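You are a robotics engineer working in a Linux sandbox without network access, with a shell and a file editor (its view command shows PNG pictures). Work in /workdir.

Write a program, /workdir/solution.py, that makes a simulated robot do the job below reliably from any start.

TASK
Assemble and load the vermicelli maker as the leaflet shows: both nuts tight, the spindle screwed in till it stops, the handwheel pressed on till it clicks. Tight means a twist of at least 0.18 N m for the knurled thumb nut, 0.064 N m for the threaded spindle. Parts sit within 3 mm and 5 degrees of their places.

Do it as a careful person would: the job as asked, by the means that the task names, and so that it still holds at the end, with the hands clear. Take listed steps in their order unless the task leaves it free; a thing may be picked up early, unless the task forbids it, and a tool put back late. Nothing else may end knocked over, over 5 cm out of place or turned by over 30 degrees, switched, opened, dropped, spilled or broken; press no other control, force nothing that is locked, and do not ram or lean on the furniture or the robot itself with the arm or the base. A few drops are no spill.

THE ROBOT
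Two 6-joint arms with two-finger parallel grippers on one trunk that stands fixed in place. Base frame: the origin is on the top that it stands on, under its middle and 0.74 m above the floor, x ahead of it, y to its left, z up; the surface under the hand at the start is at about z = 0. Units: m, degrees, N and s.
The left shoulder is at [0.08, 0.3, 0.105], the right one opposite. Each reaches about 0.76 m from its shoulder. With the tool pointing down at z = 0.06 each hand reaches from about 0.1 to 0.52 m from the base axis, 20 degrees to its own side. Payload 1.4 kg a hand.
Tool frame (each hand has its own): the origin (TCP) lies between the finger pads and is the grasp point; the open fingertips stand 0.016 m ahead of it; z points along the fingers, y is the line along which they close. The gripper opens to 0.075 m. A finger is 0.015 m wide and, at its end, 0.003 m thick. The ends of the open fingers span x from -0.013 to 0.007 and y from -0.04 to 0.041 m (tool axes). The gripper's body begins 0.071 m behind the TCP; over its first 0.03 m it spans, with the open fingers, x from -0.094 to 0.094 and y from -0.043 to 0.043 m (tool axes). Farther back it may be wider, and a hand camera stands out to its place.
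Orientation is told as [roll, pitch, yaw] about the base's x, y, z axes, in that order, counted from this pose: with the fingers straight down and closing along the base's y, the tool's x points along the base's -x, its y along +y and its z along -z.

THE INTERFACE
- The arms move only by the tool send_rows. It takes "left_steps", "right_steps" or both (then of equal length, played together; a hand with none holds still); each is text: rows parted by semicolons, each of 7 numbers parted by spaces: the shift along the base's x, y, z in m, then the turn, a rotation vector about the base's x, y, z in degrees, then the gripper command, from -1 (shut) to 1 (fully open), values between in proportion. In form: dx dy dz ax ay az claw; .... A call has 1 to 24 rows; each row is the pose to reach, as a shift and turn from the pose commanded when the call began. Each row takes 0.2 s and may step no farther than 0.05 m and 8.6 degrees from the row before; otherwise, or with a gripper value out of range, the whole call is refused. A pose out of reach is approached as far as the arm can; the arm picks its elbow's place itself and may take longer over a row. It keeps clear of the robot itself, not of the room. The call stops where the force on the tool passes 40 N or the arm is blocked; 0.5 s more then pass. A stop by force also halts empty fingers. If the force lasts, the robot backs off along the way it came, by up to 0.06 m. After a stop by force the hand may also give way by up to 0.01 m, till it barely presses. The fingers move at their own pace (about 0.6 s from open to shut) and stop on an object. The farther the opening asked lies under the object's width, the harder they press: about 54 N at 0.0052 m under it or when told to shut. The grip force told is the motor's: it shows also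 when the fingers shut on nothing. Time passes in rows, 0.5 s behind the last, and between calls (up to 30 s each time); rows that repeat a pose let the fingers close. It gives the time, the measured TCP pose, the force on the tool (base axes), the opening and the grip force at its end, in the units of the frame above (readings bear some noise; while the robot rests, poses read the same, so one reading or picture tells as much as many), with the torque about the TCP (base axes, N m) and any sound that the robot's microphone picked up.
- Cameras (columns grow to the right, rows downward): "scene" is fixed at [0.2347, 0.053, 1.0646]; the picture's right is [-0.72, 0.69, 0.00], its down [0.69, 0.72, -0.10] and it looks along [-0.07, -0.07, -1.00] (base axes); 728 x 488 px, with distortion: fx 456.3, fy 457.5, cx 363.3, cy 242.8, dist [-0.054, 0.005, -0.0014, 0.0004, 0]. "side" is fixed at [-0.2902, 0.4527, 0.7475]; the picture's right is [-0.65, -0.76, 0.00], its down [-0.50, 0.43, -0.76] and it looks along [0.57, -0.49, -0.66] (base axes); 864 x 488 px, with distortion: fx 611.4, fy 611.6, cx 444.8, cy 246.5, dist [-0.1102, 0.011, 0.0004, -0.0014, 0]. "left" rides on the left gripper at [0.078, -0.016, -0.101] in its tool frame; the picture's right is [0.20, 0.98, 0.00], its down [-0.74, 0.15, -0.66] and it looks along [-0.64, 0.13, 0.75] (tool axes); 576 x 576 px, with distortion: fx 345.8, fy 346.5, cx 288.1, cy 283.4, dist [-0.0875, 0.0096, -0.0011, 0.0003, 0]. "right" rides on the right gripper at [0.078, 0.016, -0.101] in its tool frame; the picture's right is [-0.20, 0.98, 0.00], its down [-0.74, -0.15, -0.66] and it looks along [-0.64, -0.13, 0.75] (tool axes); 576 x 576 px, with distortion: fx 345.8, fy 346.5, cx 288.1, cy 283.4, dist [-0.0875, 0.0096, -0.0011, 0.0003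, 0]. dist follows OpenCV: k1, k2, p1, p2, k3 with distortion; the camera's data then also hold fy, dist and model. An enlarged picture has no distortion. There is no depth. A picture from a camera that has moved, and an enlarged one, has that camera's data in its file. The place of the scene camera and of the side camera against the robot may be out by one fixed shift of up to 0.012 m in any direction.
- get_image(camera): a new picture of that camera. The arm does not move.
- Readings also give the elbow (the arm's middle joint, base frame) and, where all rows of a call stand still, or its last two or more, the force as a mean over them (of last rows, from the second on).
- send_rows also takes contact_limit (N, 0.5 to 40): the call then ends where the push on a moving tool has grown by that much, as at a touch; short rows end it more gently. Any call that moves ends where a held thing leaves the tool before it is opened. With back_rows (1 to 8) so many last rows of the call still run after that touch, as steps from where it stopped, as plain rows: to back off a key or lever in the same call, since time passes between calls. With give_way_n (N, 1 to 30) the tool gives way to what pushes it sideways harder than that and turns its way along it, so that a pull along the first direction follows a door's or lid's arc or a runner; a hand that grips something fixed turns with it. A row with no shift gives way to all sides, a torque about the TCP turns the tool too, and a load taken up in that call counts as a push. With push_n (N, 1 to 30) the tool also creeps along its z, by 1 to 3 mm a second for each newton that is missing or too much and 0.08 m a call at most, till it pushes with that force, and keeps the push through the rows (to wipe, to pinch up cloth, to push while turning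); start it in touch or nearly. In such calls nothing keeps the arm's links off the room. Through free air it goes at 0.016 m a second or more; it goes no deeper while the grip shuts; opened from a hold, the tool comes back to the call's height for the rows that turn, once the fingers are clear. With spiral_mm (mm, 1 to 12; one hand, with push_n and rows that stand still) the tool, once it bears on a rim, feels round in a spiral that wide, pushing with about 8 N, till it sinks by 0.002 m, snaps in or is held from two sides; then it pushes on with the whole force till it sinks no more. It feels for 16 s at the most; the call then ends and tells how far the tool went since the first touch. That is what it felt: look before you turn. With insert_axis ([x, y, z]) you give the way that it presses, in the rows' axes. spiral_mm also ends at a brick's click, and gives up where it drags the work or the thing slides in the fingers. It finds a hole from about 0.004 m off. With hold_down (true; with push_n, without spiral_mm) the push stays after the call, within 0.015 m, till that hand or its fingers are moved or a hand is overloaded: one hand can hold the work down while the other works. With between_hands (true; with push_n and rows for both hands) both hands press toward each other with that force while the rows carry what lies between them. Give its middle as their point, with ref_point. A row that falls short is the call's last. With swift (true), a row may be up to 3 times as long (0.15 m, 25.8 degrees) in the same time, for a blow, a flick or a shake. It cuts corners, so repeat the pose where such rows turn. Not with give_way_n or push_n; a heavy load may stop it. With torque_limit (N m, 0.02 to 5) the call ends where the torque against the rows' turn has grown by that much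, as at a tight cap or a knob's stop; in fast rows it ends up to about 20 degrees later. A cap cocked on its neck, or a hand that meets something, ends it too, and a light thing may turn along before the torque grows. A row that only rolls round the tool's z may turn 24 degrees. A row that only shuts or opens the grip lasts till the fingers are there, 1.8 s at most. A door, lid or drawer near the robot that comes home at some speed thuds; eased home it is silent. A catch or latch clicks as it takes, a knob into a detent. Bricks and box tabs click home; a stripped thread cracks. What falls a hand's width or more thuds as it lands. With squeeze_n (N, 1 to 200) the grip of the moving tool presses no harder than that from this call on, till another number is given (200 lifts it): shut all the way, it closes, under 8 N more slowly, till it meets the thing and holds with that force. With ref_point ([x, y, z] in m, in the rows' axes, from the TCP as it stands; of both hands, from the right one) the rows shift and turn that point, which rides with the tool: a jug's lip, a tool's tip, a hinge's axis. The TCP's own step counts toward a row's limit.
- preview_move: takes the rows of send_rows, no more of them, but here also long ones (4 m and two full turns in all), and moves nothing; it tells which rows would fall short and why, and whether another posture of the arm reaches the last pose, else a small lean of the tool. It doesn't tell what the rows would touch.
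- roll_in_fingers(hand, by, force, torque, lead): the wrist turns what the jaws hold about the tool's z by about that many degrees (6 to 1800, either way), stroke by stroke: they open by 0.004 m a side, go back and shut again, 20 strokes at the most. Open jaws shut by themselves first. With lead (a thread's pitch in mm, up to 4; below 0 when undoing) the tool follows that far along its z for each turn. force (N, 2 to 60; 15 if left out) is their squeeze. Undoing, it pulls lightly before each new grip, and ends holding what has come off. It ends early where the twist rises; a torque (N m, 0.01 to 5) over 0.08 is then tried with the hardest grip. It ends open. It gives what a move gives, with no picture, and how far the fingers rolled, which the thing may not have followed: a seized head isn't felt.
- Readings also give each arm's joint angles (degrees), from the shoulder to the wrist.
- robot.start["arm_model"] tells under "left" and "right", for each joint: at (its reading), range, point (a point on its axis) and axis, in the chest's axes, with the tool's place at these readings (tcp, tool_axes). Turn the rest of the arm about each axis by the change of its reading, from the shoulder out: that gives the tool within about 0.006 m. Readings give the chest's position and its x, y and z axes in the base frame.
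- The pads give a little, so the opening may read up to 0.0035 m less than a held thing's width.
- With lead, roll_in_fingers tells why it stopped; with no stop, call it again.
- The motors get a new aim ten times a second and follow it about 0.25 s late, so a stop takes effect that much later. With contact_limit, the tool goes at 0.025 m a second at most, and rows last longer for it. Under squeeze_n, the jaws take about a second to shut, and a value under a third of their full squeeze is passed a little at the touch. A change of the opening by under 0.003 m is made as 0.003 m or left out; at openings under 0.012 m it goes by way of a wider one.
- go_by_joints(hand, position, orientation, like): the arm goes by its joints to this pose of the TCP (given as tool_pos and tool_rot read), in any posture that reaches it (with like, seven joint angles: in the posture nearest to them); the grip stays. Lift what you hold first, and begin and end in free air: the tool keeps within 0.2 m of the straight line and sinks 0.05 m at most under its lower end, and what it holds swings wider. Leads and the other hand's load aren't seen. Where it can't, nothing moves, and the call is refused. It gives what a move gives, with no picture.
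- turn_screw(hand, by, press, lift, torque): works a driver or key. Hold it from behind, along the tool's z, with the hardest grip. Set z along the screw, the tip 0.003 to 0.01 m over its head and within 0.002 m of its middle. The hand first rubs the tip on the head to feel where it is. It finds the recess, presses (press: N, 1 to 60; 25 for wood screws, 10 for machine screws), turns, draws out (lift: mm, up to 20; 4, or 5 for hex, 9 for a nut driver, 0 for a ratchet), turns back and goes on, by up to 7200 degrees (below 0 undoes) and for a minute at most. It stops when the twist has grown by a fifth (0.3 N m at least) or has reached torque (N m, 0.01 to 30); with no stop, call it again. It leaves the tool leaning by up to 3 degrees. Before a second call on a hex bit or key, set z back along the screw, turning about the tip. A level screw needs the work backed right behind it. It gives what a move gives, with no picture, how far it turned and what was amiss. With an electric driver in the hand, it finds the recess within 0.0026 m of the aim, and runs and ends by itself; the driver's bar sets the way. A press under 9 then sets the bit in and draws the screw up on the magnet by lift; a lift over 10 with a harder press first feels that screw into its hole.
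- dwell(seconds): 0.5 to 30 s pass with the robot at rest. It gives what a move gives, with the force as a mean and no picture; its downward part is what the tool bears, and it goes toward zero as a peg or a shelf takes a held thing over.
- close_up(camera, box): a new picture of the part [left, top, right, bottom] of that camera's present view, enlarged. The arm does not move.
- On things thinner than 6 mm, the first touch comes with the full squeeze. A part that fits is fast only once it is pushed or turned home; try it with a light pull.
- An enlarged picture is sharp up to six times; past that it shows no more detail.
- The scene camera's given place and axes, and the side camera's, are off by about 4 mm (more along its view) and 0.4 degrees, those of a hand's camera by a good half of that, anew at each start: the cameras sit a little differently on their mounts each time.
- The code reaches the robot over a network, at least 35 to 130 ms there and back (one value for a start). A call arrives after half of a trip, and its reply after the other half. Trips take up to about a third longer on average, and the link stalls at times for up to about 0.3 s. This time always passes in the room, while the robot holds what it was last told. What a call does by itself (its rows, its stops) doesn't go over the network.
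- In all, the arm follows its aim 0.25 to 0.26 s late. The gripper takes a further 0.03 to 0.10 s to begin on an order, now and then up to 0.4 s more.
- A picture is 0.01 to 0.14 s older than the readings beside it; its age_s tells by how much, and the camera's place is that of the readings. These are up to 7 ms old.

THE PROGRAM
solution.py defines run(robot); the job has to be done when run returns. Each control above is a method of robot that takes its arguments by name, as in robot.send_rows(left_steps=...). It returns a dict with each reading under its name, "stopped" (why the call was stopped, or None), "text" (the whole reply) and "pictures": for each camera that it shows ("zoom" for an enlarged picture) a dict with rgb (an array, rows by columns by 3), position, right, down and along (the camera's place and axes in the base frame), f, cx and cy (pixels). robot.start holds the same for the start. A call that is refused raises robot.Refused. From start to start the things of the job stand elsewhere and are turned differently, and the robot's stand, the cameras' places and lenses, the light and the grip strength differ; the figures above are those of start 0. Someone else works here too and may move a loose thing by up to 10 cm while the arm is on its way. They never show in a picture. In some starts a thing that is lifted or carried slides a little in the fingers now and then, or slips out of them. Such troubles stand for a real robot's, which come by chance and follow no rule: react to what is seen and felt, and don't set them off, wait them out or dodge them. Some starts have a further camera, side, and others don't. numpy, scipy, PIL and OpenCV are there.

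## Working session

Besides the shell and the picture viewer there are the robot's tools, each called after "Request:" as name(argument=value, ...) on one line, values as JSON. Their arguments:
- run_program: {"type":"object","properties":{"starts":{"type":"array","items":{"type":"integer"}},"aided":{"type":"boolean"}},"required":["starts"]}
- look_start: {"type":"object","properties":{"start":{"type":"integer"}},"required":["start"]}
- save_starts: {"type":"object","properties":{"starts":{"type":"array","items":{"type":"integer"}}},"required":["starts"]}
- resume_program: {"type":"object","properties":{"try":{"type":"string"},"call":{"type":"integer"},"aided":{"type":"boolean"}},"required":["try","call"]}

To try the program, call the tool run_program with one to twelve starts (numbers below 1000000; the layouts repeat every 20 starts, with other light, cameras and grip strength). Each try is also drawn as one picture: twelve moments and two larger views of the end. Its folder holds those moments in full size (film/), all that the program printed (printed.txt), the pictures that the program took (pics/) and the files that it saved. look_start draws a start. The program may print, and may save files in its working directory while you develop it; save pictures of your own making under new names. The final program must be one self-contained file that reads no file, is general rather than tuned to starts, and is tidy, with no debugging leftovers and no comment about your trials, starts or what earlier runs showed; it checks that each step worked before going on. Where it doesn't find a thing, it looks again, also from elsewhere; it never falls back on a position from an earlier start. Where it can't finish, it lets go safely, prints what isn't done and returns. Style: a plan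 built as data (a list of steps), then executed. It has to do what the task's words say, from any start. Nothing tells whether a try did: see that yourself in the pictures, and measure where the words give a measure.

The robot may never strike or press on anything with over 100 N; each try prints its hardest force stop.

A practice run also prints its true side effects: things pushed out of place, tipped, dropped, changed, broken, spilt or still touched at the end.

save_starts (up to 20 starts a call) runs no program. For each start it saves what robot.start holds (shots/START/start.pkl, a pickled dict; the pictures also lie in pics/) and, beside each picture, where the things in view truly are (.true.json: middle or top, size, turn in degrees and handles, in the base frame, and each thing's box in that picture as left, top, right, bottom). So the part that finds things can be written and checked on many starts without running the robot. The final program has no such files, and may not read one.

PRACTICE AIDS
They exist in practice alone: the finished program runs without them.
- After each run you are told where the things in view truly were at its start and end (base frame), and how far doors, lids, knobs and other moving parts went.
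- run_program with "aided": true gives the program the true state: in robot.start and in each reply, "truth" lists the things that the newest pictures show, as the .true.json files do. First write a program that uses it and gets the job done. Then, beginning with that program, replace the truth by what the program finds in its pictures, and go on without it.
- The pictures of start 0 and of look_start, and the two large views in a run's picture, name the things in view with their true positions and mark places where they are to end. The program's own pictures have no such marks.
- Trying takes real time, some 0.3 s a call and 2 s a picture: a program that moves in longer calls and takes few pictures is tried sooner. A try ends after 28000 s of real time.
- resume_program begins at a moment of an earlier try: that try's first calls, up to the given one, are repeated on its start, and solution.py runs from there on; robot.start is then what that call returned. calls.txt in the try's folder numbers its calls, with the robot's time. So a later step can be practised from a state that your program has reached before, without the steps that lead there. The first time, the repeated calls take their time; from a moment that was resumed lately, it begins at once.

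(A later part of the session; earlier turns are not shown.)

```bash
cd /workdir/work; ls -la; wc -l p[0-9]_*.py; cat build.sh
```

```text
total 32284
drwxr-xr-x 2 agent agent    4096 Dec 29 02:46 .
drwxr-xr-x 8 agent agent    4096 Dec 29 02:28 ..
-rw-r--r-- 1 agent agent  831650 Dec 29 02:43 a.png
-rw-r--r-- 1 agent agent   22215 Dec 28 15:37 all.txt
-rw-r--r-- 1 agent agent 2786097 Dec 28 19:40 b.png
-rwxr-xr-x 1 agent agent     176 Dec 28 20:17 build.sh
-rw-r--r-- 1 agent agent 2845994 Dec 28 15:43 c.png
-rw-r--r-- 1 agent agent  163407 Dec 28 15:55 cal.pkl
-rw-r--r-- 1 agent agent 4111174 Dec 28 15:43 d.png
-rw-r--r-- 1 agent agent    2115 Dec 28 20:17 dbg.py
-rw-r--r-- 1 agent agent    3109 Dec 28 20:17 dev.py
-rw-r--r-- 1 agent agent 4468971 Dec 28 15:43 e.png
-rw-r--r-- 1 agent agent    7073 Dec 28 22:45 e1.py
-rw-r--r-- 1 agent agent     232 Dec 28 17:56 ed.py
-rw-r--r-- 1 agent agent    1692 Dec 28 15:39 kin.py
-rw-r--r-- 1 agent agent 2274926 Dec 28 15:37 m0.png
-rw-r--r-- 1 agent agent 2261344 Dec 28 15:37 m12.png
-rw-r--r-- 1 agent agent 2264184 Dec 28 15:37 m16.png
-rw-r--r-- 1 agent agent 2187528 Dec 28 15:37 m4.png
-rw-r--r-- 1 agent agent 2398244 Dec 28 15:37 m8.png
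-rw-r--r-- 1 agent agent     488 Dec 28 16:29 m_a.py
-rw-r--r-- 1 agent agent      17 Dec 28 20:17 m_all.py
-rw-r--r-- 1 agent agent     680 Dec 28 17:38 m_b.py
-rw-r--r-- 1 agent agent    2020 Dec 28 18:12 m_c.py
-rw-r--r-- 1 agent agent    1256 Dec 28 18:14 m_d.py
-rw-r--r-- 1 agent agent    2392 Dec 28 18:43 m_nut.py
-rw-r--r-- 1 agent agent    3154 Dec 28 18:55 m_sp.py
-rw-r--r-- 1 agent agent    1317 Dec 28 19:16 m_sv.py
-rw-r--r-- 1 agent agent    1490 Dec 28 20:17 main1.py
-rw-r--r-- 1 agent agent    2754 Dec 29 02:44 mock.py
-rw-r--r-- 1 agent agent     796 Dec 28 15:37 mont.py
-rw-r--r-- 1 agent agent    3773 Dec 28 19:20 old_p8_stub.txt
-rw-r--r-- 1 agent agent   17139 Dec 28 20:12 old_p9.txt
-rw-r--r-- 1 agent agent    2929 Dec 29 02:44 p1_geom.py
-rw-r--r-- 1 agent agent    8830 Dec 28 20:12 p2_shape.py
-rw-r--r-- 1 agent agent    5803 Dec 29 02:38 p3_parts.py
-rw-r--r-- 1 agent agent    9751 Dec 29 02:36 p4_view.py
-rw-r--r-- 1 agent agent    5479 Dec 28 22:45 p5_chain.py
-rw-r--r-- 1 agent agent   14629 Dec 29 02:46 p6_arm.py
-rw-r--r-- 1 agent agent    7603 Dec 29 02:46 p7_cell.py
-rw-r--r-- 1 agent agent   23181 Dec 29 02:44 p8_find.py
-rw-r--r-- 1 agent agent   39794 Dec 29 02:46 p9_job.py
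-rw-r--r-- 1 agent agent    1969 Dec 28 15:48 probe2.py
-rw-r--r-- 1 agent agent    2696 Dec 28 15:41 probe_lib.py
-rw-r--r-- 1 agent agent     584 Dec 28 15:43 sheet.py
-rw-r--r-- 1 agent agent     683 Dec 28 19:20 sv.py
-rw-r--r-- 1 agent agent    1489 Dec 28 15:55 t_cal.py
-rw-r--r-- 1 agent agent     881 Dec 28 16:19 t_clear.py
-rw-r--r-- 1 agent agent    1308 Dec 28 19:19 t_col.py
-rw-r--r-- 1 agent agent    1087 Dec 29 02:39 t_d2.py
-rw-r--r-- 1 agent agent    1678 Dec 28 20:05 t_det.py
-rw-r--r-- 1 agent agent     648 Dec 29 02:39 t_dough.py
-rw-r--r-- 1 agent agent    1422 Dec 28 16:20 t_err.py
-rw-r--r-- 1 agent agent    1453 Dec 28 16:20 t_f.py
-rw-r--r-- 1 agent agent     346 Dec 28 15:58 t_g3.py
-rw-r--r-- 1 agent agent     518 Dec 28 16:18 t_g4.py
-rw-r--r-- 1 agent agent     531 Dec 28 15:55 t_grip.py
-rw-r--r-- 1 agent agent     892 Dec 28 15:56 t_grip2.py
-rw-r--r-- 1 agent agent    1491 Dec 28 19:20 t_leaf.py
-rw-r--r-- 1 agent agent    1012 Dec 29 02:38 t_nut.py
-rw-r--r-- 1 agent agent    2682 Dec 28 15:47 t_parts.py
-rw-r--r-- 1 agent agent    3437 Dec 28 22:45 t_plan.py
-rw-r--r-- 1 agent agent     998 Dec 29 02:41 t_route.py
-rw-r--r-- 1 agent agent     372 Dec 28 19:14 t_sc.py
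-rw-r--r-- 1 agent agent     794 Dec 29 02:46 t_seat.py
-rw-r--r-- 1 agent agent     798 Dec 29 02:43 t_see.py
-rw-r--r-- 1 agent agent     271 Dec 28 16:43 t_self.py
-rw-r--r-- 1 agent agent     865 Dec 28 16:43 t_self2.py
-rw-r--r-- 1 agent agent    1014 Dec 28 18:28 t_self3.py
-rw-r--r-- 1 agent agent    1623 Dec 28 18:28 t_self4.py
-rw-r--r-- 1 agent agent    1903 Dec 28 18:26 t_self5.py
-rw-r--r-- 1 agent agent     774 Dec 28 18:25 t_self6.py
-rw-r--r-- 1 agent agent    1074 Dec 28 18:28 t_self7.py
-rw-r--r-- 1 agent agent    1184 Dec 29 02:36 t_slack.py
-rw-r--r-- 1 agent agent    1329 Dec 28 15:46 t_stand.py
-rw-r--r-- 1 agent agent    1027 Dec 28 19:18 t_top.py
-rw-r--r-- 1 agent agent     677 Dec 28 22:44 t_tuck.py
-rw-r--r-- 1 agent agent    1151 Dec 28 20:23 t_x.py
-rw-r--r-- 1 agent agent 3123416 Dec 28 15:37 z1.png
-rw-r--r-- 1 agent agent 2892448 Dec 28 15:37 z2.png
   110 p1_geom.py
   203 p2_shape.py
   136 p3_parts.py
   184 p4_view.py
   113 p5_chain.py
   284 p6_arm.py
   144 p7_cell.py
   419 p8_find.py
   760 p9_job.py
  2353 total
#!/bin/bash
# build.sh <main file>: development build
cd /workdir/work
cat p[0-9]_*.py dbg.py main1.py "$1" > ../solution.py
python3 -m py_compile ../solution.py && echo built
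```

```bash
cd /workdir/work; cat p9_job.py
```

```text
# ---------------------------------------------------------------- the plan

@dataclass
class Step:
    """One thing to do. Heights are those of the part's foot, in the stand's frame (m, N, N m).

    The part begins to enter at mouth and ends at place; onto names the part that has the opening for it.
    With above_rim the fingers can't follow it in, and it drops the last bit. play is how far it can lie off centre.
    """
    action: str
    part: str
    mouth: float
    place: float
    side: float = 0.0
    onto: str = None
    above_rim: bool = False
    play: float = 0.0
    pitch: float = 0.0
    twist: float = 0.0
    force: float = 0.0

    @property
    def kind(self):
        return self.part.split()[-1]


PLAN = [
    Step("lay", "die", 0.056, 0.050, above_rim=True, play=0.0006),
    Step("lay", "barrel", 0.068, 0.054, onto="die", play=0.0008),
    Step("lay", "dough", 0.122, 0.054, onto="barrel", above_rim=True, play=0.002),
    Step("lay", "piston", 0.122, 0.112, onto="barrel", play=0.001),
    Step("lay", "crossbar", 0.163, 0.141, play=0.0009),
    Step("lay", "right nut", 0.163, 0.1587, side=-POST / 1000),
    Step("screw", "right nut", 0.1587, 0.151, side=-POST / 1000, pitch=0.00125, twist=0.18),
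    Step("lay", "left nut", 0.163, 0.1587, side=POST / 1000),
    Step("screw", "left nut", 0.1587, 0.151, side=POST / 1000, pitch=0.00125, twist=0.18),
    Step("lay", "spindle", 0.157, 0.146, onto="crossbar"),
    Step("screw", "spindle", 0.146, 0.1363, onto="crossbar", pitch=0.00175, twist=0.064),
    Step("press", "handwheel", 0.2303, 0.2163, onto="spindle", force=36.0),
]


# ---------------------------------------------------------------- choosing how to hold a part

HOVER = 0.005
ENOUGH_ROOM = 0.005
WIDE, NARROW = 0.022, 0.008


@dataclass
class Hold:
    """A way to take a part that lies at T; tool is in the part's frame, worth is mostly the room round the hand (m)."""
    worth: float
    arm: Arm
    grip: Grip
    T: np.ndarray
    tool: np.ndarray


def comfort(arm, joints):
    """A little worth (m) for postures that keep away from the joints' ends."""
    margin = min(arm.chain.margin(q) for q in joints)
    return 0.0002 * min(margin, 12) + 0.0007 * min(margin - 6, 0) - 0.00002 * abs(joints[0][5])


def within_wrist(arm, tool):
    """A quick test that leaves out the attitudes which face the arm's own foot."""
    outward = unit(tool[:2, 3] - arm.chain.base[:2])
    return outward @ tool[:2, 2] > -0.7 and np.hypot(*tool[:2, 2]) - outward @ tool[:2, 0] > -0.4


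class Planner:
    """Rates the ways to pick up, put in and set down the part of one step."""

    def __init__(self, cell, step):
        self.cell, self.step, self.shape = cell, step, SHAPES[step.kind]

    @property
    def centre(self):
        """Where the opening for the part is, in the stand's frame."""
        step, under = self.step, self.cell.mounted.get(self.step.onto)
        return np.array([*((0.0, step.side) if under is None else under.T[:2, 3]), step.mouth])

    def near_centre(self, position, within):
        """A position, drawn sideways to within so much of the opening's axis."""
        off = position[:2] - self.centre[:2]
        return np.array([*(self.centre[:2] + unit(off) * min(np.linalg.norm(off), within)), position[2]])

    def lowest(self, grip, held):
        """How deep the hand may carry the part."""
        fingers = apply(inv(held), hand_skin(round(1000 * grip.width), 1, 3))
        over_rim = fingers[np.hypot(*fingers[:, :2].T) < self.shape.high[0] + 0.012, 2].min()
        return max(self.step.place, self.step.mouth - over_rim + 0.0015) if self.step.above_rim else self.step.place

    def placing(self, arm, grip, held, without=()):
        """How well the arm can put the part in, and the tool's pose over the mouth at the best turn about its axis."""
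        cell, step, best, reserve = self.cell, self.step, (-np.inf, None), 0.0 if arm.load else 0.012
        obstacles = cell.obstacles(arm, without, with_arm=False)
        centre, lowest = self.centre, self.lowest(grip, held)
        for spin in (0, 180) if step.kind == "crossbar" else range(-180, 180, 10):
            high, low = (cell.stand @ pose([*centre[:2], z], rot([0, 0, spin])) @ inv(held) for z in (step.mouth + HOVER, lowest))
            joints = arm.reach_all([shifted(high, reserve * UP), low]) if within_wrist(arm, high) else None
            if joints:
                room = min(arm.clearance(q, obstacles, gap=grip.opening(NARROW), spacing=6, loaded=False) for q in joints)
                pushing = arm.chain.margin(arm.chain.bearing(joints[1], apply(cell.stand, centre), -step.force * UP))
                worth = min(room, 0.016) + comfort(arm, joints) + 0.0005 * min(pushing - 3, 0)
                best = max(best, (worth, high), key=lambda o: o[0])
        return best

    def picking(self, arm, grip, T, tool, obstacles):
        """How well the arm can take a part that lies at T."""
        goal = T @ tool
        if goal[2, 2] > -0.45 or not within_wrist(arm, goal):
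            return -np.inf
        joints = arm.reach_all([goal, goal @ pose([0, 0, -0.045]), shifted(goal, 0.035 * UP)])
        if not joints:
            return -np.inf
        room = min(arm.clearance(q, obstacles, gap=grip.opening(more), spacing=6)
                   for q, more in ((joints[0], WIDE), (joints[0], 0.0), (joints[1], WIDE)))
        sights = apply(T, around(self.shape.middle, 0.008))
        hidden = obstacles.hides(sights, apply(goal @ pose([0, 0, -0.035]), arm.mount[:3, 3]), 0.0).mean() if room > ENOUGH_ROOM else 0.0
        return min(room, 0.016) + comfort(arm, joints) - 0.004 * abs(goal[2, 1]) - 0.005 * hidden

    def pickings(self, arm, part, usual):
        """For each grip and lean, usual or not, the best way round the part."""
        obstacles = self.cell.obstacles(arm, [part], with_arm=False)
        ends = [part.T] + [turned(part.T, 180 * part.T[:3, 0], part.middle)] * (part.kind in REVERSIBLE)
        for grip, T in itertools.product(GRIPS[part.kind], ends):
            leans = grip.leans if usual else [lean for lean in range(-170, 181, 10) if lean not in grip.leans]
            for lean, sideways in itertools.product(leans, grip.sideways):
                tools = [grip.tool(spin, lean, sideways) for spin in grip.spins]
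                fingers = apply(tools[0], hand_skin(round(1000 * grip.opening(0.006)), arm.mirror, 3))
                if usual or self.shape.distance(fingers).min() > 0.001:
                    worth, tool = max(((self.picking(arm, grip, T, tool, obstacles), tool) for tool in tools), key=lambda o: o[0])
                    if worth > ENOUGH_ROOM:
                        log('    picking', arm.side, grip.pads, lean, sideways, mm(worth)) if DBG.get('verbose') else None #dbg
                        yield Hold(worth, arm, grip, T, tool)

    def direct_hold(self, part):
        """The hold that suits both the picking and the placing, if there is one."""
        options = []
        arms = sorted(self.cell.arms, key=lambda a: np.linalg.norm(a.chain.base - part.middle))
        for arm, usual in itertools.product(arms, (True, False)):
            for hold in self.pickings(arm, part, usual):
                placing = self.placing(arm, hold.grip, inv(hold.tool), [part])[0] if hold.tool[2, 2] < 0.2 else -np.inf
                if placing > ENOUGH_ROOM:
                    end_on = max(1 - angle(apply(hold.tool, arm.mount[:3, 3]), UP) / 30, 0)
                    manner = 0.003 * hold.tool[2, 2] ** 2 - 0.006 * end_on
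                    options.append((min(hold.worth, placing) + 0.2 * (hold.worth + placing) + manner, hold))
                    log('  hold', arm.side, hold.grip.pads, round(angle(hold.tool[:3, 2], -UP)), mm(hold.worth), mm(placing)) #dbg
            if any(worth > 0.013 for worth, _ in options):
                break
        return max(options, key=lambda o: o[0], default=(0, None))[1]

    def attitudes(self, arm, grip, held):
        """The tool's leans at which it can set the part down, each with the part's pose; the most upright first."""
        hand, corners, options = hand_skin(round(1000 * grip.opening(WIDE)), arm.mirror, 10), np.vstack(self.shape.corners), []
        for lean in range(-60, 61, 5):
            T = pose(rotation=leaning(0, lean) @ held[:3, :3])
            T[:3, 3] = -apply(T, self.shape.middle) * (1, 1, 0) - apply(T, corners)[:, 2].min() * UP
            if (apply(T @ inv(held), hand)[:, 2] + fingertip_allowance(hand)).min() > 0.007:
                options.append(T)
        return sorted(options, key=tilt)

    def laying(self, arm, grip, held, without=()):
        """Where the arm can set the part down most nearly upright, or None."""
        obstacles, spots = self.cell.obstacles(arm, without, with_arm=False), self.cell.free_spots(arm)
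        outline = self.shape.edges(UP, 0.008)[0]
        for T, spot, yaw in itertools.product(self.attitudes(arm, grip, held), spots, (0, 30, -30, 60, -60, 90, -90)):
            place = pose(spot, rot([0, 0, heading(spot - arm.chain.base) + yaw])) @ T
            tool = place @ inv(held)
            free = obstacles.distance(apply(place, outline) + 0.006 * UP).min() > 0.004
            joints = free and arm.reach_all([tool, shifted(tool, 0.03 * UP), tool @ pose([0, 0, -0.04])])
            if joints and all(arm.clearance(q, obstacles, gap=grip.opening(WIDE), loaded=False) > 0.007 for q in joints):
                return place
        return None

    def turning_hold(self, part):
        """The hold with which a part can be set down most nearly upright, if that is any gain."""
        holds = [hold for arm in self.cell.arms for usual in (True, False) for hold in self.pickings(arm, part, usual)]
        bounds = [min(map(tilt, self.attitudes(hold.arm, hold.grip, inv(hold.tool))), default=180) for hold in holds]
        best, least = None, np.inf
        for bound, hold in sorted(zip(bounds, holds), key=lambda o: o[0] - 1000 * o[1].worth):
            place = self.laying(hold.arm, hold.grip, inv(hold.tool), [part]) if bound - 1000 * hold.worth < least else None
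            if place is not None and tilt(place) < max(tilt(hold.T) - 30, 12) and tilt(place) - 1000 * hold.worth < least:
                best, least = hold, tilt(place) - 1000 * hold.worth
                log('  turning', hold.arm.side, hold.grip.pads, round(angle(hold.tool[:3, 2], -UP)), mm(hold.worth), round(tilt(place)), mm(place[:3, 3])) #dbg
        return best


class Strokes:
    """Turns a part on its thread, stroke by stroke, with the hand swinging about the thread's axis."""

    SQUEEZE_PER_TWIST = 90.0

    def __init__(self, planner, arm):
        self.planner, self.arm, self.cell, step = planner, arm, planner.cell, planner.step
        self.grip = GRIPS[step.kind][0]
        self.open, self.axis = self.grip.opening(0.011), planner.centre[:2]
        obstacles = Group(self.cell.things(without=[self.cell.mounted[step.part]]))
        home = heading(apply(inv(self.cell.stand), arm.chain.base) - planner.centre) + 180
        options = [(-np.inf, None, 0, 0)]
        for lean in range(20, 46, 5):
            self.hold, run = self.grip.tool(0, lean), []
            for spin in home + np.arange(-110, 111, 5):
                joints = [arm.errors.joints(self.tool(spin, z)) for z in (step.place, step.mouth + 0.002)]
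                free = all(margin > 5 for _, margin in joints) and arm.clearance(joints[0][0], obstacles, gap=self.open) > 0.008
                run = run + [spin] if free else []
                if run:
                    options.append((min(run[-1] - run[0], 130) - 0.5 * lean, self.hold, run[-1], max(run[0], run[-1] - 130)))
        self.worth, self.hold, self.first, self.last = max(options, key=lambda o: o[0])
        self.spin = self.middle = (self.first + self.last) / 2
        self.height, self.advance = step.mouth, step.pitch * (self.first - self.last) / 360

    def tool(self, spin, height):
        return self.cell.stand @ pose([*self.axis, height], rot([0, 0, spin])) @ self.hold

    def aim_at(self, T):
        """Take the thread's axis and the part's height from where the part was seen."""
        foot = self.planner.near_centre(T[:3, 3], 0.002)
        self.axis, self.height = foot[:2], foot[2]

    def arc(self, spin, stride, descent=0.0):
        """Rows that swing the hand on to another turn, sinking on the way."""
        count, rows = int(abs(spin - self.spin) / stride) + 2, [self.arm.aim]
        for turn, z in zip(np.linspace(self.spin, spin, count), self.height - np.linspace(0, descent, count)):
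            rows.append(self.arm.errors.joints(self.tool(turn, z), rows[-1])[0])
        self.spin, self.height = spin, self.height - descent
        return rows[1:]

    def turn(self, count, squeeze):
        """Quick strokes with a light grip, which slips once the part is home."""
        for _ in range(count):
            back = self.arc(self.first, 17)
            forth = self.arc(self.last, 17, np.clip(self.height - self.planner.step.place, 0, self.advance))
            self.arm.follow(back + [back[-1]] + forth, [self.open] * (len(back) + 1) + [0.0] * len(forth), swift=True, squeeze_n=squeeze)
            log('    stroke', mm(self.height), mm(self.arm.gap), self.arm.reading[self.arm.side + '_moment']) #dbg
        self.release()

    def release(self):
        self.arm.grip(self.open)
        self.arm.follow(self.arc(self.middle, 7))

    def resistance(self, count):
        """The torques against a slow turn, as the motors tell them."""
        torques = []
        for _ in range(count):
            self.arm.follow(self.arc(self.spin - 7, 1.0))
            torques.append(self.arm.reading[self.arm.side + "_moment"][2])
        log('    resistance', torques, mm(self.arm.gap), self.arm.reading[self.arm.side + '_grasp_force']) #dbg
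        return torques

    def tighten(self, twist):
        """Turn slowly with a grip that slips at about this twist. Gives the greatest twist felt beyond the arm's friction."""
        self.arm.follow(self.arc(min(self.middle + 38, self.first), 7))
        friction = np.mean(self.resistance(3))
        self.arm.grip(0.0, squeeze_n=self.SQUEEZE_PER_TWIST * twist)
        felt = max(self.resistance(5)) - friction
        self.release()
        return felt


# ---------------------------------------------------------------- carrying out a step

class Worker:
    """Carries out one step with whichever arm suits it; the other arm watches."""

    ATTEMPTS = 10

    def __init__(self, survey, step):
        self.survey, self.cell, self.step = survey, survey.cell, step
        self.planner, self.shape = Planner(survey.cell, step), SHAPES[step.kind]
        self.arm = self.part = self.grip = self.last_seen = None
        self.over_stand = self.entered = False
        self.clicks, self.posts = self.cell.clicks, []

    def carry_out(self):
        """Do the step; when something goes wrong, go on from wherever the part then is."""
        for attempt in range(self.ATTEMPTS):
< truncated lines 282-470 >
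...           tool = watcher.errors.true(q)
            apart = np.sin(np.radians(angle((camera - target) * (1, 1, 0), own_ray * (1, 1, 0))))
            fingers = hand_shape(75, watcher.mirror, False).hides(apply(inv(tool), near), watcher.mount[:3, 3], 0.0)
            in_picture = watcher.eye.first.inside(watcher.eye.pixels(corners, tool @ watcher.mount))
            return (0.6 * apart + 0.3 * in_picture.mean() - hiding.hides(wanted, camera, 0.001).mean() - fingers.mean()
                    - 2 * abs(np.linalg.norm(camera - target) - 0.26) + 10 * comfort(watcher, [q])
                    - 0.2 * sum(np.abs(q - post).max() < 12 for post in self.posts))

        options = sorted(cell.viewpoints(watcher, target, (0.22, 0.26, 0.3, 0.34), (20, 32, 44)), key=worth, reverse=True)
        q = next((q for need in (0.03, 0.018) for q, _ in options if watcher.clearance(q, obstacles) > need), None)
        if q is None:
            raise Trouble("no place to watch from")
        self.posts.append(q)
        watcher.grip(FULL_OPENING)
        watcher.travel(q)

    def go_over(self, height):
        """Bring the working hand up to so high over its hovering pose, and post the watching one."""
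        over = (self.arm.reach(shifted(self.cell.stand @ self.hover, share * height * UP)) for share in (1.0, 0.5, 0.0))
        self.cell.tuck(self.cell.other(self.arm))
        self.over_stand = True
        self.arm.travel(next((q for q in over if q is not None), None))
        self.post_watcher([self.arm.q])

    def pictures(self, wide):
        """Close pictures of the mouth from both hands, placed in the stand's frame."""
        cell, views, doubtful = self.cell, [], [] if self.holding else [self.part]
        for eye in (cell.other(self.arm).eye, self.arm.eye):
            if wide:
                eye.stand = None
                view = eye.zoom(cell.stand_corners())
                found = cell.see_stand(eye, [view], 0.012, without=doubtful)
                log('  wide', eye.name, round(found.score, 2), found.count, dd(found.T, cell.stand)); keep('wide' + eye.name, cell.assembly(doubtful), found.T, [view], cell.hands(eye)) #dbg
                if found.score < 0.4:
                    raise Trouble("the stand is not where it was")
                eye.stand = found.T
            middle = apply(eye.stand, self.planner.centre + 0.25 * self.shape.high[2] * UP)
            view = eye.zoom(around(middle, max(0.045, self.part.radius + 0.012)))
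            found = cell.see_stand(eye, [view], loose=(0.001, 0.15, 0.3), without=doubtful)
            log('  near', eye.name, round(found.score, 2), found.count, dd(found.T, eye.stand)); keep('near' + eye.name, cell.assembly(doubtful), found.T, [view], cell.hands(eye)) #dbg
            if found.score < 0.45 and not wide:
                return self.pictures(True)
            eye.stand, view.T = found.T, inv(found.T) @ view.T
            views.append(view)
        cell.stand = self.arm.eye.stand
        return views

    def measure(self, views, guesses, lean=4.0, search=0.0):
        """The best fit of the part in the pictures, in the stand's frame; lean is how far it may lean off the guesses."""
        cell, arm, prior = self.cell, self.arm, stiffness(0.003, (lean, lean, 4.0))
        hand = hand_shape(round(arm.gap * 1000), arm.mirror, False), inv(cell.stand) @ arm.T
        blockers = [(cell.assembly(without=[self.part]), np.eye(4)), hand]
        fits = [fit(self.look, T, views, prior, blockers) for T in guesses]
        fits += [fit(self.look, guesses[0], views, prior, blockers, search)] if search else []
        found = fit(self.look, max(fits, key=lambda f: f.score).T, views, prior, blockers, coarse=2)
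        log('  part', round(found.score, 2), getattr(found, 'each', ''), found.count, dd(found.T, guesses[0]), 'at', mm(found.T[:3, 3] - self.planner.centre), 'tilt', round(tilt(found.T), 1), len(guesses)); keep('part' + self.part.kind, self.look, found.T, views, blockers) #dbg
        return found

    def sight(self, wide=False):
        """Measure with both hand cameras where the part is in the stand's frame."""
        arm, views = self.arm, self.pictures(wide)
        guess = self.carried if self.holding else self.part.T
        doubt = unit(guess[:3, 3] - views[1].eye) if self.holding else UP
        found = self.measure(views, [guess], 4.0 if self.holding else 0.3)
        if wide or found.score < 0.65:
            guesses = [shifted(guess, k * doubt) for k in (0, -0.008, -0.004, -0.002, 0.002, 0.004, 0.008)]
            found = max(found, self.measure(views, guesses, 4.0 if self.holding else 0.3, 0.006), key=lambda f: f.score)
        if found.score < 0.35:
            raise Trouble("it is lost from sight")
        if self.holding:
            arm.held = inv(arm.T) @ self.cell.stand @ found.T
        self.part.T = found.T if self.holding else pose(self.planner.near_centre(found.T[:3, 3], self.step.play))
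        return found.T

    def see_seated(self, wide, need):
        """Look at a part that was let go at the mouth, and count it as mounted if it sits in its place.

        Gives the fit that it has where it lies otherwise.
        """
        step, centre = self.step, self.planner.centre
        self.part.T = place = pose([*centre[:2], step.place])
        views = self.pictures(wide)
        seated = self.measure(views, [place] + [shifted(place, 0.002 * rot([0, 0, yaw])[:, 0]) for yaw in range(0, 360, 60)], 0.02)
        other = seated
        if seated.score < 0.6:
            higher = [pose([*centre[:2], z]) for z in np.linspace(step.place, step.mouth, 4)]
            other = self.measure(views, higher + [turned(higher[-1], by * rot([0, 0, yaw])[:, 0]) for by in (12, 25) for yaw in range(0, 360, 60)])

        def in_place(found):
            off = found.T[:3, 3] - place[:3, 3]
            return np.hypot(*off[:2]) < 0.0045 and abs(off[2]) < 0.0025 and tilt(found.T) < 6

        fits = in_place(seated) and seated.score > need and (in_place(other) or other.score < seated.score + 0.1)
        if self.clicked if step.force else fits:
            self.part.T = levelled(seated.T, self.planner.near_centre(np.append(seated.T[:2, 3], step.place), step.play))
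            self.cell.mounted[step.part] = self.part
        return other

    def search_stand(self):
        """Look for a part that was let go at the mouth: it may be in its place or lie askew there."""
        self.arm.grip(FULL_OPENING)
        self.go_over(0.03)
        self.cell.forget(self.part)
        found = self.see_seated(True, 0.3 if self.entered else 0.5)
        if self.step.part not in self.cell.mounted and found.score > 0.55:
            self.part.T = self.cell.stand @ found.T
            self.cell.add_loose(self.part)

    # ------------------------------------------------ putting in

    @property
    def carried(self):
        """The held part's pose in the stand's frame, by the arm's readings."""
        return inv(self.cell.stand) @ self.arm.T @ self.arm.held

    @property
    def height(self):
        return self.carried[2, 3]

    def tool_for(self, height):
        """The tool's pose that has the held part upright over the mouth, its foot at this height."""
        T = levelled(self.carried, [*self.planner.centre[:2], height])
        if self.step.kind == "crossbar":
            T = turned(T, [0, 0, -wrap(heading(T[:3, 0]), 180)])
        return self.cell.stand @ T @ inv(self.arm.held)

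    def line_up(self, wide):
        """Hover the part just over the mouth, by sight."""
        for attempt in range(3):
            T = self.sight(wide and not attempt)
            off = np.linalg.norm(T[:2, 3] - self.planner.centre[:2])
            if off < 0.001 and tilt(T) < 1.0 and T[2, 3] < self.step.mouth + HOVER + 0.002:
                break
            self.arm.settle(self.tool_for(self.step.mouth + HOVER))

    def bring(self):
        arm = self.arm
        self.hover = inv(self.cell.stand) @ self.planner.placing(arm, self.grip, arm.held)[1]
        self.go_over(0.012)
        if not (self.gripped() and self.see_load()):
            raise Trouble("it was lost on the way")
        self.line_up(True)

    def lower(self, height, force=0.0):
        arm = self.arm
        goal = self.tool_for(height)
        count = int(np.clip(np.linalg.norm(goal[:3, 3] - arm.T[:3, 3]) / 0.0012, 6, 16))
        arm.ease(arm.pressing(arm.line(goal, count, arm.q), force))
        log('  lowered', dd(arm.T, goal), arm.reading[arm.side + '_ft_force']) #dbg

    def rise(self):
        """Draw the held part straight up, clear of the mouth."""
        up = self.step.mouth + HOVER - self.height
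        if up > 0:
            self.arm.ease(self.arm.line(shifted(self.arm.T, up * UP), 8, self.arm.q))

    def feel(self, radius, force):
        """Rub the part lightly round the mouth, in a spiral out and in again."""
        arm = self.arm
        goal, path = self.tool_for(self.step.mouth - 0.001), [arm.q]
        for share in np.linspace(0, 1, 38):
            offset = radius * np.sin(np.pi * share) * rot([0, 0, 1080 * share])[:, 0]
            path += arm.line(shifted(goal, offset), 1, path[-1])
        arm.ease(arm.pressing(path[1:], force))
        log('  felt', dd(arm.T, goal), arm.reading[arm.side + '_ft_force']) #dbg

    def work_down(self, height, within):
        """Lower the held part to a height, rubbing it free where it catches. Gives whether it got there."""
        self.lower(height, 1.0)
        if self.height > height + 0.001:
            self.feel(self.spiral, 2.0)
        return self.sight()[2, 3] < height + within

    def insert(self):
        """Fetch the part and start it into its opening. Gives whether it is in the fingers; if not, it is in place."""
        step = self.step
        if step.part not in self.cell.mounted:
            self.fetch()
        if not self.holding:
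            return False
        self.bring()
        for self.spiral in (0.002, 0.003, 0.004, 0.005):
            self.entered = self.work_down(step.mouth - 0.004, 0.002)
            if self.entered:
                return True
            self.rise()
            self.line_up(False)
        raise Trouble("it does not go in")

    def let_go(self):
        """Open the fingers, draw back and see that the part is in its place."""
        arm, step = self.arm, self.step
        arm.ease([arm.q] * 2, 1.0)
        arm.grip(self.grip.opening(NARROW))
        arm.load = None
        arm.follow(arm.line(arm.errors.true(arm.aim) @ pose([0, 0, -0.02]), 5))
        self.see_seated(False, 0.35)
        if step.part not in self.cell.mounted:
            raise Trouble("it is not in its place")

    # ------------------------------------------------ the actions

    def lay(self):
        if self.insert():
            lowest = self.planner.lowest(self.grip, self.arm.held)
            for _ in range(2):
                if self.height > lowest + 0.0008:
                    self.lower(lowest, 0.0 if self.step.above_rim else 1.5)
                    if self.sight()[2, 3] > lowest + 0.002:
                        self.feel(0.002, 3.0)
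            self.let_go()

    def press(self):
        if not self.clicked and self.insert():
            arm, aims = self.arm, []
            for force in np.linspace(3, self.step.force, 9):
                aims += arm.pressing(arm.line(self.tool_for(self.height), 1, arm.q), force)
                arm.follow(arm.trembling(list(np.linspace(arm.aim, aims[-1], 6)[1:]) + aims[-1:] * 4, 1.0, 0.6))
                log('  press', force, mm(self.height), arm.reading[arm.side + '_ft_force'], arm.reading[arm.side + '_moment'], round(arm.chain.margin(aims[-1]), 1), dd(arm.T, self.tool_for(self.height))) #dbg
                if self.clicked:
                    break
            arm.follow(list(np.linspace(arm.aim, aims[0], 10)))
            if not self.clicked:
                raise Trouble("it does not click")
            self.sight()
            self.let_go()

    def screw(self):
        cell, step, last = self.cell, self.step, self.cell.last_arm
        self.part = cell.mounted[step.part]
        strokes = max((Strokes(self.planner, arm) for arm in cell.arms), key=lambda s: s.worth + 15 * (s.arm is last))
        if strokes.worth < 10:
            raise Trouble("no room to turn it")
        arm, strokes.height = strokes.arm, self.part.T[2, 3]
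        self.arm, self.grip = arm, strokes.grip
        log('  strokes', arm.side, round(strokes.first), round(strokes.last), round(angle(strokes.hold[:3, 2], -UP))) #dbg
        if arm is not last:
            cell.tuck(cell.other(arm))
        spins = strokes.middle, *np.linspace(strokes.first, strokes.last, 6)
        self.post_watcher([arm.errors.joints(strokes.tool(spin, strokes.height))[0] for spin in spins])
        arm.grip(strokes.open)
        arm.travel(arm.errors.joints(strokes.tool(strokes.middle, strokes.height) @ pose([0, 0, -0.022]))[0])
        strokes.aim_at(self.sight(True))
        arm.ease(arm.line(strokes.tool(strokes.middle, strokes.height), 8))
        squeeze, twist = 9.0, 0.17 + step.twist
        for _ in range(15):
            before, count = strokes.height, int(np.clip((strokes.height - step.place) / strokes.advance + 3, 3, 9))
            strokes.turn(count, squeeze)
            self.part.T[2, 3] = strokes.height
            strokes.aim_at(self.sight())
            followed = (before - strokes.height) / strokes.advance
            if strokes.height < step.place + 0.0015 and followed < count - 1.5:
                felt = strokes.tighten(twist)
                log('  tightened', twist, round(felt, 3)) #dbg
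                if felt > 0.05 + step.twist:
                    return arm.follow(arm.line(arm.errors.true(arm.aim) @ pose([0, 0, -0.025]), 5))
                twist = min(1.15 * twist, 0.5)
            elif followed < 1:
                squeeze = min(1.6 * squeeze, 30.0)
        raise Trouble("it does not get tight")


def finish(cell, worker):
    """Set down what is still held and take the hands away."""
    try:
        if worker and worker.holding:
            worker.recover()
        if worker and worker.holding:
            worker.set_down()
        for arm in cell.arms:
            cell.tuck(arm)
    except Trouble as trouble:
        print(f"the hands could not be cleared: {trouble}")


def run(robot):
    cell = Cell(robot)
    survey, worker, todo = Survey(cell), None, list(PLAN)
    try:
        survey.begin()
        while todo:
            log('STEP', todo[0].action, todo[0].part); save(cell, survey, f'before_{len(PLAN) - len(todo)}') #dbg
            worker = Worker(survey, todo[0])
            worker.carry_out()
            cell.last_arm = worker.arm
            todo.pop(0)
    except Trouble as trouble:
        print(f"stopped: {trouble}. Not done: " + ", ".join(f"{step.action} the {step.part}" for step in todo))
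    finish(cell, worker)
    if not todo:
        print("the vermicelli maker is assembled and loaded")
```

```bash
cd /workdir/work; sed -n 275,475p p9_job.py
```

```text
        self.arm = self.part = self.grip = self.last_seen = None
        self.over_stand = self.entered = False
        self.clicks, self.posts = self.cell.clicks, []

    def carry_out(self):
        """Do the step; when something goes wrong, go on from wherever the part then is."""
        for attempt in range(self.ATTEMPTS):
            try:
                if attempt:
                    self.recover()
                return getattr(self, self.step.action)()
            except Trouble as trouble:
                print(f"{self.step.action} the {self.step.part}: {trouble}")
                log('TROUBLE', trouble) #dbg
        raise Trouble(f"{self.ATTEMPTS} attempts failed")

    @property
    def holding(self):
        return self.arm is not None and self.arm.load is not None

    @property
    def clicked(self):
        return self.cell.clicks > self.clicks

    def recover(self):
        """Get both arms into free room. A part that has entered its opening is left there."""
        cell, arm = self.cell, self.arm
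        if self.holding and (self.entered or not (self.gripped() and self.see_load())):
            arm.load = None
        if self.entered and self.part not in cell.loose.values():
            self.part.T = cell.stand @ self.part.T
            cell.add_loose(self.part)
        with contextlib.suppress(Trouble):
            if arm and not self.holding:
                self.last_seen = arm.T[:3, 3] if self.last_seen is None else self.last_seen
                arm.grip(max(arm.opening, self.grip.opening(NARROW)))
                arm.draw_back(0.03)
            elif arm and np.hypot(*(self.carried[:2, 3] - self.planner.centre[:2])) < 0.02:
                self.rise()
        for arm in cell.arms:
            arm.back_off()
        self.survey.find_stand()

    # ------------------------------------------------ picking up and setting down

    @property
    def look(self):
        """The part's shape as it shows now: the fingers flatten a soft one."""
        if self.holding and self.grip.squeeze < 10:
            return Squashed(self.shape, self.arm.held[1, :3], np.clip((self.arm.gap + 0.0007) / self.grip.width, 0.7, 1.0))
        return self.shape

    def gripped(self):
        return -0.25 * self.grip.width - 0.001 < self.arm.gap - self.grip.width < 0.004

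    def see_part(self, search):
        """Fit the lying part in a new picture of the working hand."""
        cell, part = self.cell, self.part
        view = self.arm.eye.zoom(around(part.middle, part.radius + search + 0.005))
        blockers = cell.hands(self.arm.eye) + cell.things(without=[part], with_cloth=False)
        prior = stiffness((0.005, 0.005, 0.003), 5.0)

        def best(guesses):
            return max((fit(self.shape, T, [view], prior, blockers, coarse=2) for T in guesses), key=lambda f: f.score)

        found = best(fit(self.shape, part.T, [view], prior, blockers, share * search).T for share in (0.3, 0.6, 1.0))
        if found.score < 0.6 and found.count > 25:
            other = best(identify(part.kind, T, view, blockers, cell.supports()).T for T in (part.T, found.T))
            found = max(found, other, key=lambda f: f.score + 0.03 * (f is found))
        log('  see', part.kind, round(found.score, 2), found.count, dd(found.T, part.T), 'z', mm(found.T[2, 3]), 'tilt', round(tilt(found.T), 1)); keep('see' + part.kind, self.shape, found.T, [view], blockers) #dbg
        if found.count > 25:
            if found.score < 0.45:
                self.survey.disproved.append(cell.loose.pop(part.name))
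                raise Trouble("it is not where it was")
            part.T, part.eye = found.T, self.arm.eye

    def see_load(self):
        """Fit the held part in the picture of its own hand. Gives whether it is there, or hidden from the camera."""
        arm = self.arm
        T = arm.T @ arm.held
        view = arm.eye.zoom(around(apply(T, self.shape.middle), self.part.radius + 0.012))
        blockers = self.cell.hands(arm.eye, without=arm.load) + self.cell.things(with_cloth=False)
        prior = stiffness((0.003, 0.001, 0.003), (2.0, 8.0, 2.0), arm.T)
        found = fit_in_depth(self.look, T, [view], prior, blockers, view.eye, (-0.005, 0, 0.005))
        if found.score < 0.55:
            slid = [turned(shifted(T, -drop * UP), by * arm.T[:3, 1], apply(arm.T, PAD)) for drop in (0, 0.005, 0.01) for by in (-15, 0, 15)]
            found = max([found] + [fit(self.look, guess, [view], prior, blockers) for guess in slid], key=lambda f: f.score + 0.05 * (f is found))
        log('  load', self.part.kind, round(found.score, 2), found.count, dd(inv(arm.T) @ found.T, arm.held), 'gap', mm(arm.gap)); keep('load' + self.part.kind, self.look, found.T, [view], blockers) #dbg
        if found.score > 0.35 and found.count > 25:
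            arm.held = inv(arm.T) @ found.T
        return found.score > 0.35 or found.count <= 25

    def approach(self, hold):
        """Bring the open hand over the part and look at it. Gives whether the hold still suits."""
        cell, arm = self.cell, hold.arm
        self.arm, self.grip, self.part.T = arm, hold.grip, hold.T
        cell.tuck(cell.other(arm))
        arm.grip(self.grip.opening(WIDE))
        over = (arm.reach(hold.T @ hold.tool @ pose([0, 0, -back])) for back in (0.1, 0.08, 0.06, 0.045))
        arm.travel(next((q for q in over if q is not None), None))
        self.see_part(0.016)
        worth = self.planner.picking(arm, self.grip, self.part.T, hold.tool, cell.obstacles(arm, [self.part], with_arm=False))
        log('  worth', mm(hold.worth), mm(worth)) #dbg
        return worth > min(hold.worth - 0.003, 0.009)

    def close_on(self, hold):
        cell, arm, part = self.cell, self.arm, self.part
        arm.glide(part.T @ hold.tool @ pose([0, 0, -0.035]))
        self.see_part(0.007)
        tool = part.T @ hold.tool
        arm.settle(tool @ pose([0, 0, -0.025]), within=0.002)
        arm.ease(arm.line(tool, 14))
        arm.grip(0.0, squeeze_n=self.grip.squeeze)
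        arm.follow([arm.aim] * 3)
        log('  gap', mm(arm.gap), arm.reading[arm.side + '_grasp_force'], dd(arm.T, tool)) #dbg
        if not self.gripped():
            arm.grip(self.grip.opening(WIDE))
            arm.glide(tool @ pose([0, 0, -0.04]))
            raise Trouble("the fingers missed it")
        arm.load, arm.held, self.last_seen = cell.loose.pop(part.name), inv(hold.tool), None
        in_holder = part.kind == "spindle" and tilt(part.T) < 20
        arm.follow(arm.line(shifted(tool, 0.045 * part.T[:3, 2] if in_holder else 0.035 * UP), 8))
        if not (self.gripped() and self.see_load()):
            raise Trouble("it did not come along")

    def set_down(self):
        """Put the held part on a free spot, as nearly upright as the arm can."""
        arm = self.arm
        place = self.planner.laying(arm, self.grip, arm.held)
        if place is None:
            raise Trouble("no room to set it down")
        arm.travel(arm.reach(shifted(place @ inv(arm.held), 0.03 * UP)))
        arm.settle(shifted(place @ inv(arm.held), 0.015 * UP), within=0.002)
        arm.ease(arm.pressing(arm.line(place @ inv(arm.held), 12), 0.5))
        log('  set down', dd(arm.T @ arm.held, place), round(tilt(place))) #dbg
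        arm.grip(self.grip.opening(WIDE))
        self.part.T, self.part.eye, arm.load = levelled(place, place[:3, 3]) if tilt(place) < 40 else place, None, None
        self.cell.add_loose(self.part)
        arm.glide(arm.T @ pose([0, 0, -0.04]))

    def locate(self):
        """Make sure that a part of this step's kind is known, and that the other parts still lie where they did."""
        cell, survey, kind = self.cell, self.survey, self.step.kind
        if self.over_stand:
            self.search_stand()
        self.over_stand = self.entered = False
        if self.step.part in cell.mounted:
            return
        if survey.review() or kind in survey.missing():
            survey.look_over()
        if not cell.lying(kind):
            survey.search(kind, self.last_seen)
        if not cell.lying(kind):
            raise Trouble("it can't be found")

    def fetch(self):
        """Take the part so that it can be put in, standing it up first where it lies badly."""
        cell, planner = self.cell, self.planner
        for _ in range(8):
            if self.holding:
                if planner.placing(self.arm, self.grip, self.arm.held)[0] > 0.002:
                    return
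                self.set_down()
            self.locate()
            if self.step.part in cell.mounted:
                return
            self.part = min(cell.lying(self.step.kind), key=lambda t: tilt(t.T))
            self.last_seen = self.part.middle if self.last_seen is None else self.last_seen
            direct = planner.direct_hold(self.part)
            hold = direct or planner.turning_hold(self.part)
            if hold is None:
                self.survey.disproved.append(cell.loose.pop(self.part.name))
                raise Trouble("no way to take it")
            if self.approach(hold):
                self.close_on(hold)
                if not direct:
                    self.set_down()
        raise Trouble("it can't be taken the right way")

    # ------------------------------------------------ watching the work at the stand

    def post_watcher(self, joints):
        """Bring the other hand's camera to where it sees the mouth from another side, clear of these postures.

        Places from which an attempt has been watched already count for less.
        """
        cell, arm, watcher = self.cell, self.arm, self.cell.other(self.arm)
        target, corners = apply(cell.stand, self.planner.centre), cell.stand_corners()
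        obstacles = Group(cell.things() + [piece for q in [arm.q, *joints] for piece in arm.body(q)])
        hiding = Group(cell.things(without=[self.part]) + arm.body(joints[0]))
        wanted, near = target + HOVER * UP + self.shape.edges(UP, 0.008)[0], around(target, 0.04)
        own_ray = apply(arm.errors.true(joints[0]), arm.mount[:3, 3]) - target

        def worth(option):
            q, camera = option
            tool = watcher.errors.true(q)
            apart = np.sin(np.radians(angle((camera - target) * (1, 1, 0), own_ray * (1, 1, 0))))
            fingers = hand_shape(75, watcher.mirror, False).hides(apply(inv(tool), near), watcher.mount[:3, 3], 0.0)
            in_picture = watcher.eye.first.inside(watcher.eye.pixels(corners, tool @ watcher.mount))
            return (0.6 * apart + 0.3 * in_picture.mean() - hiding.hides(wanted, camera, 0.001).mean() - fingers.mean()
                    - 2 * abs(np.linalg.norm(camera - target) - 0.26) + 10 * comfort(watcher, [q])
```

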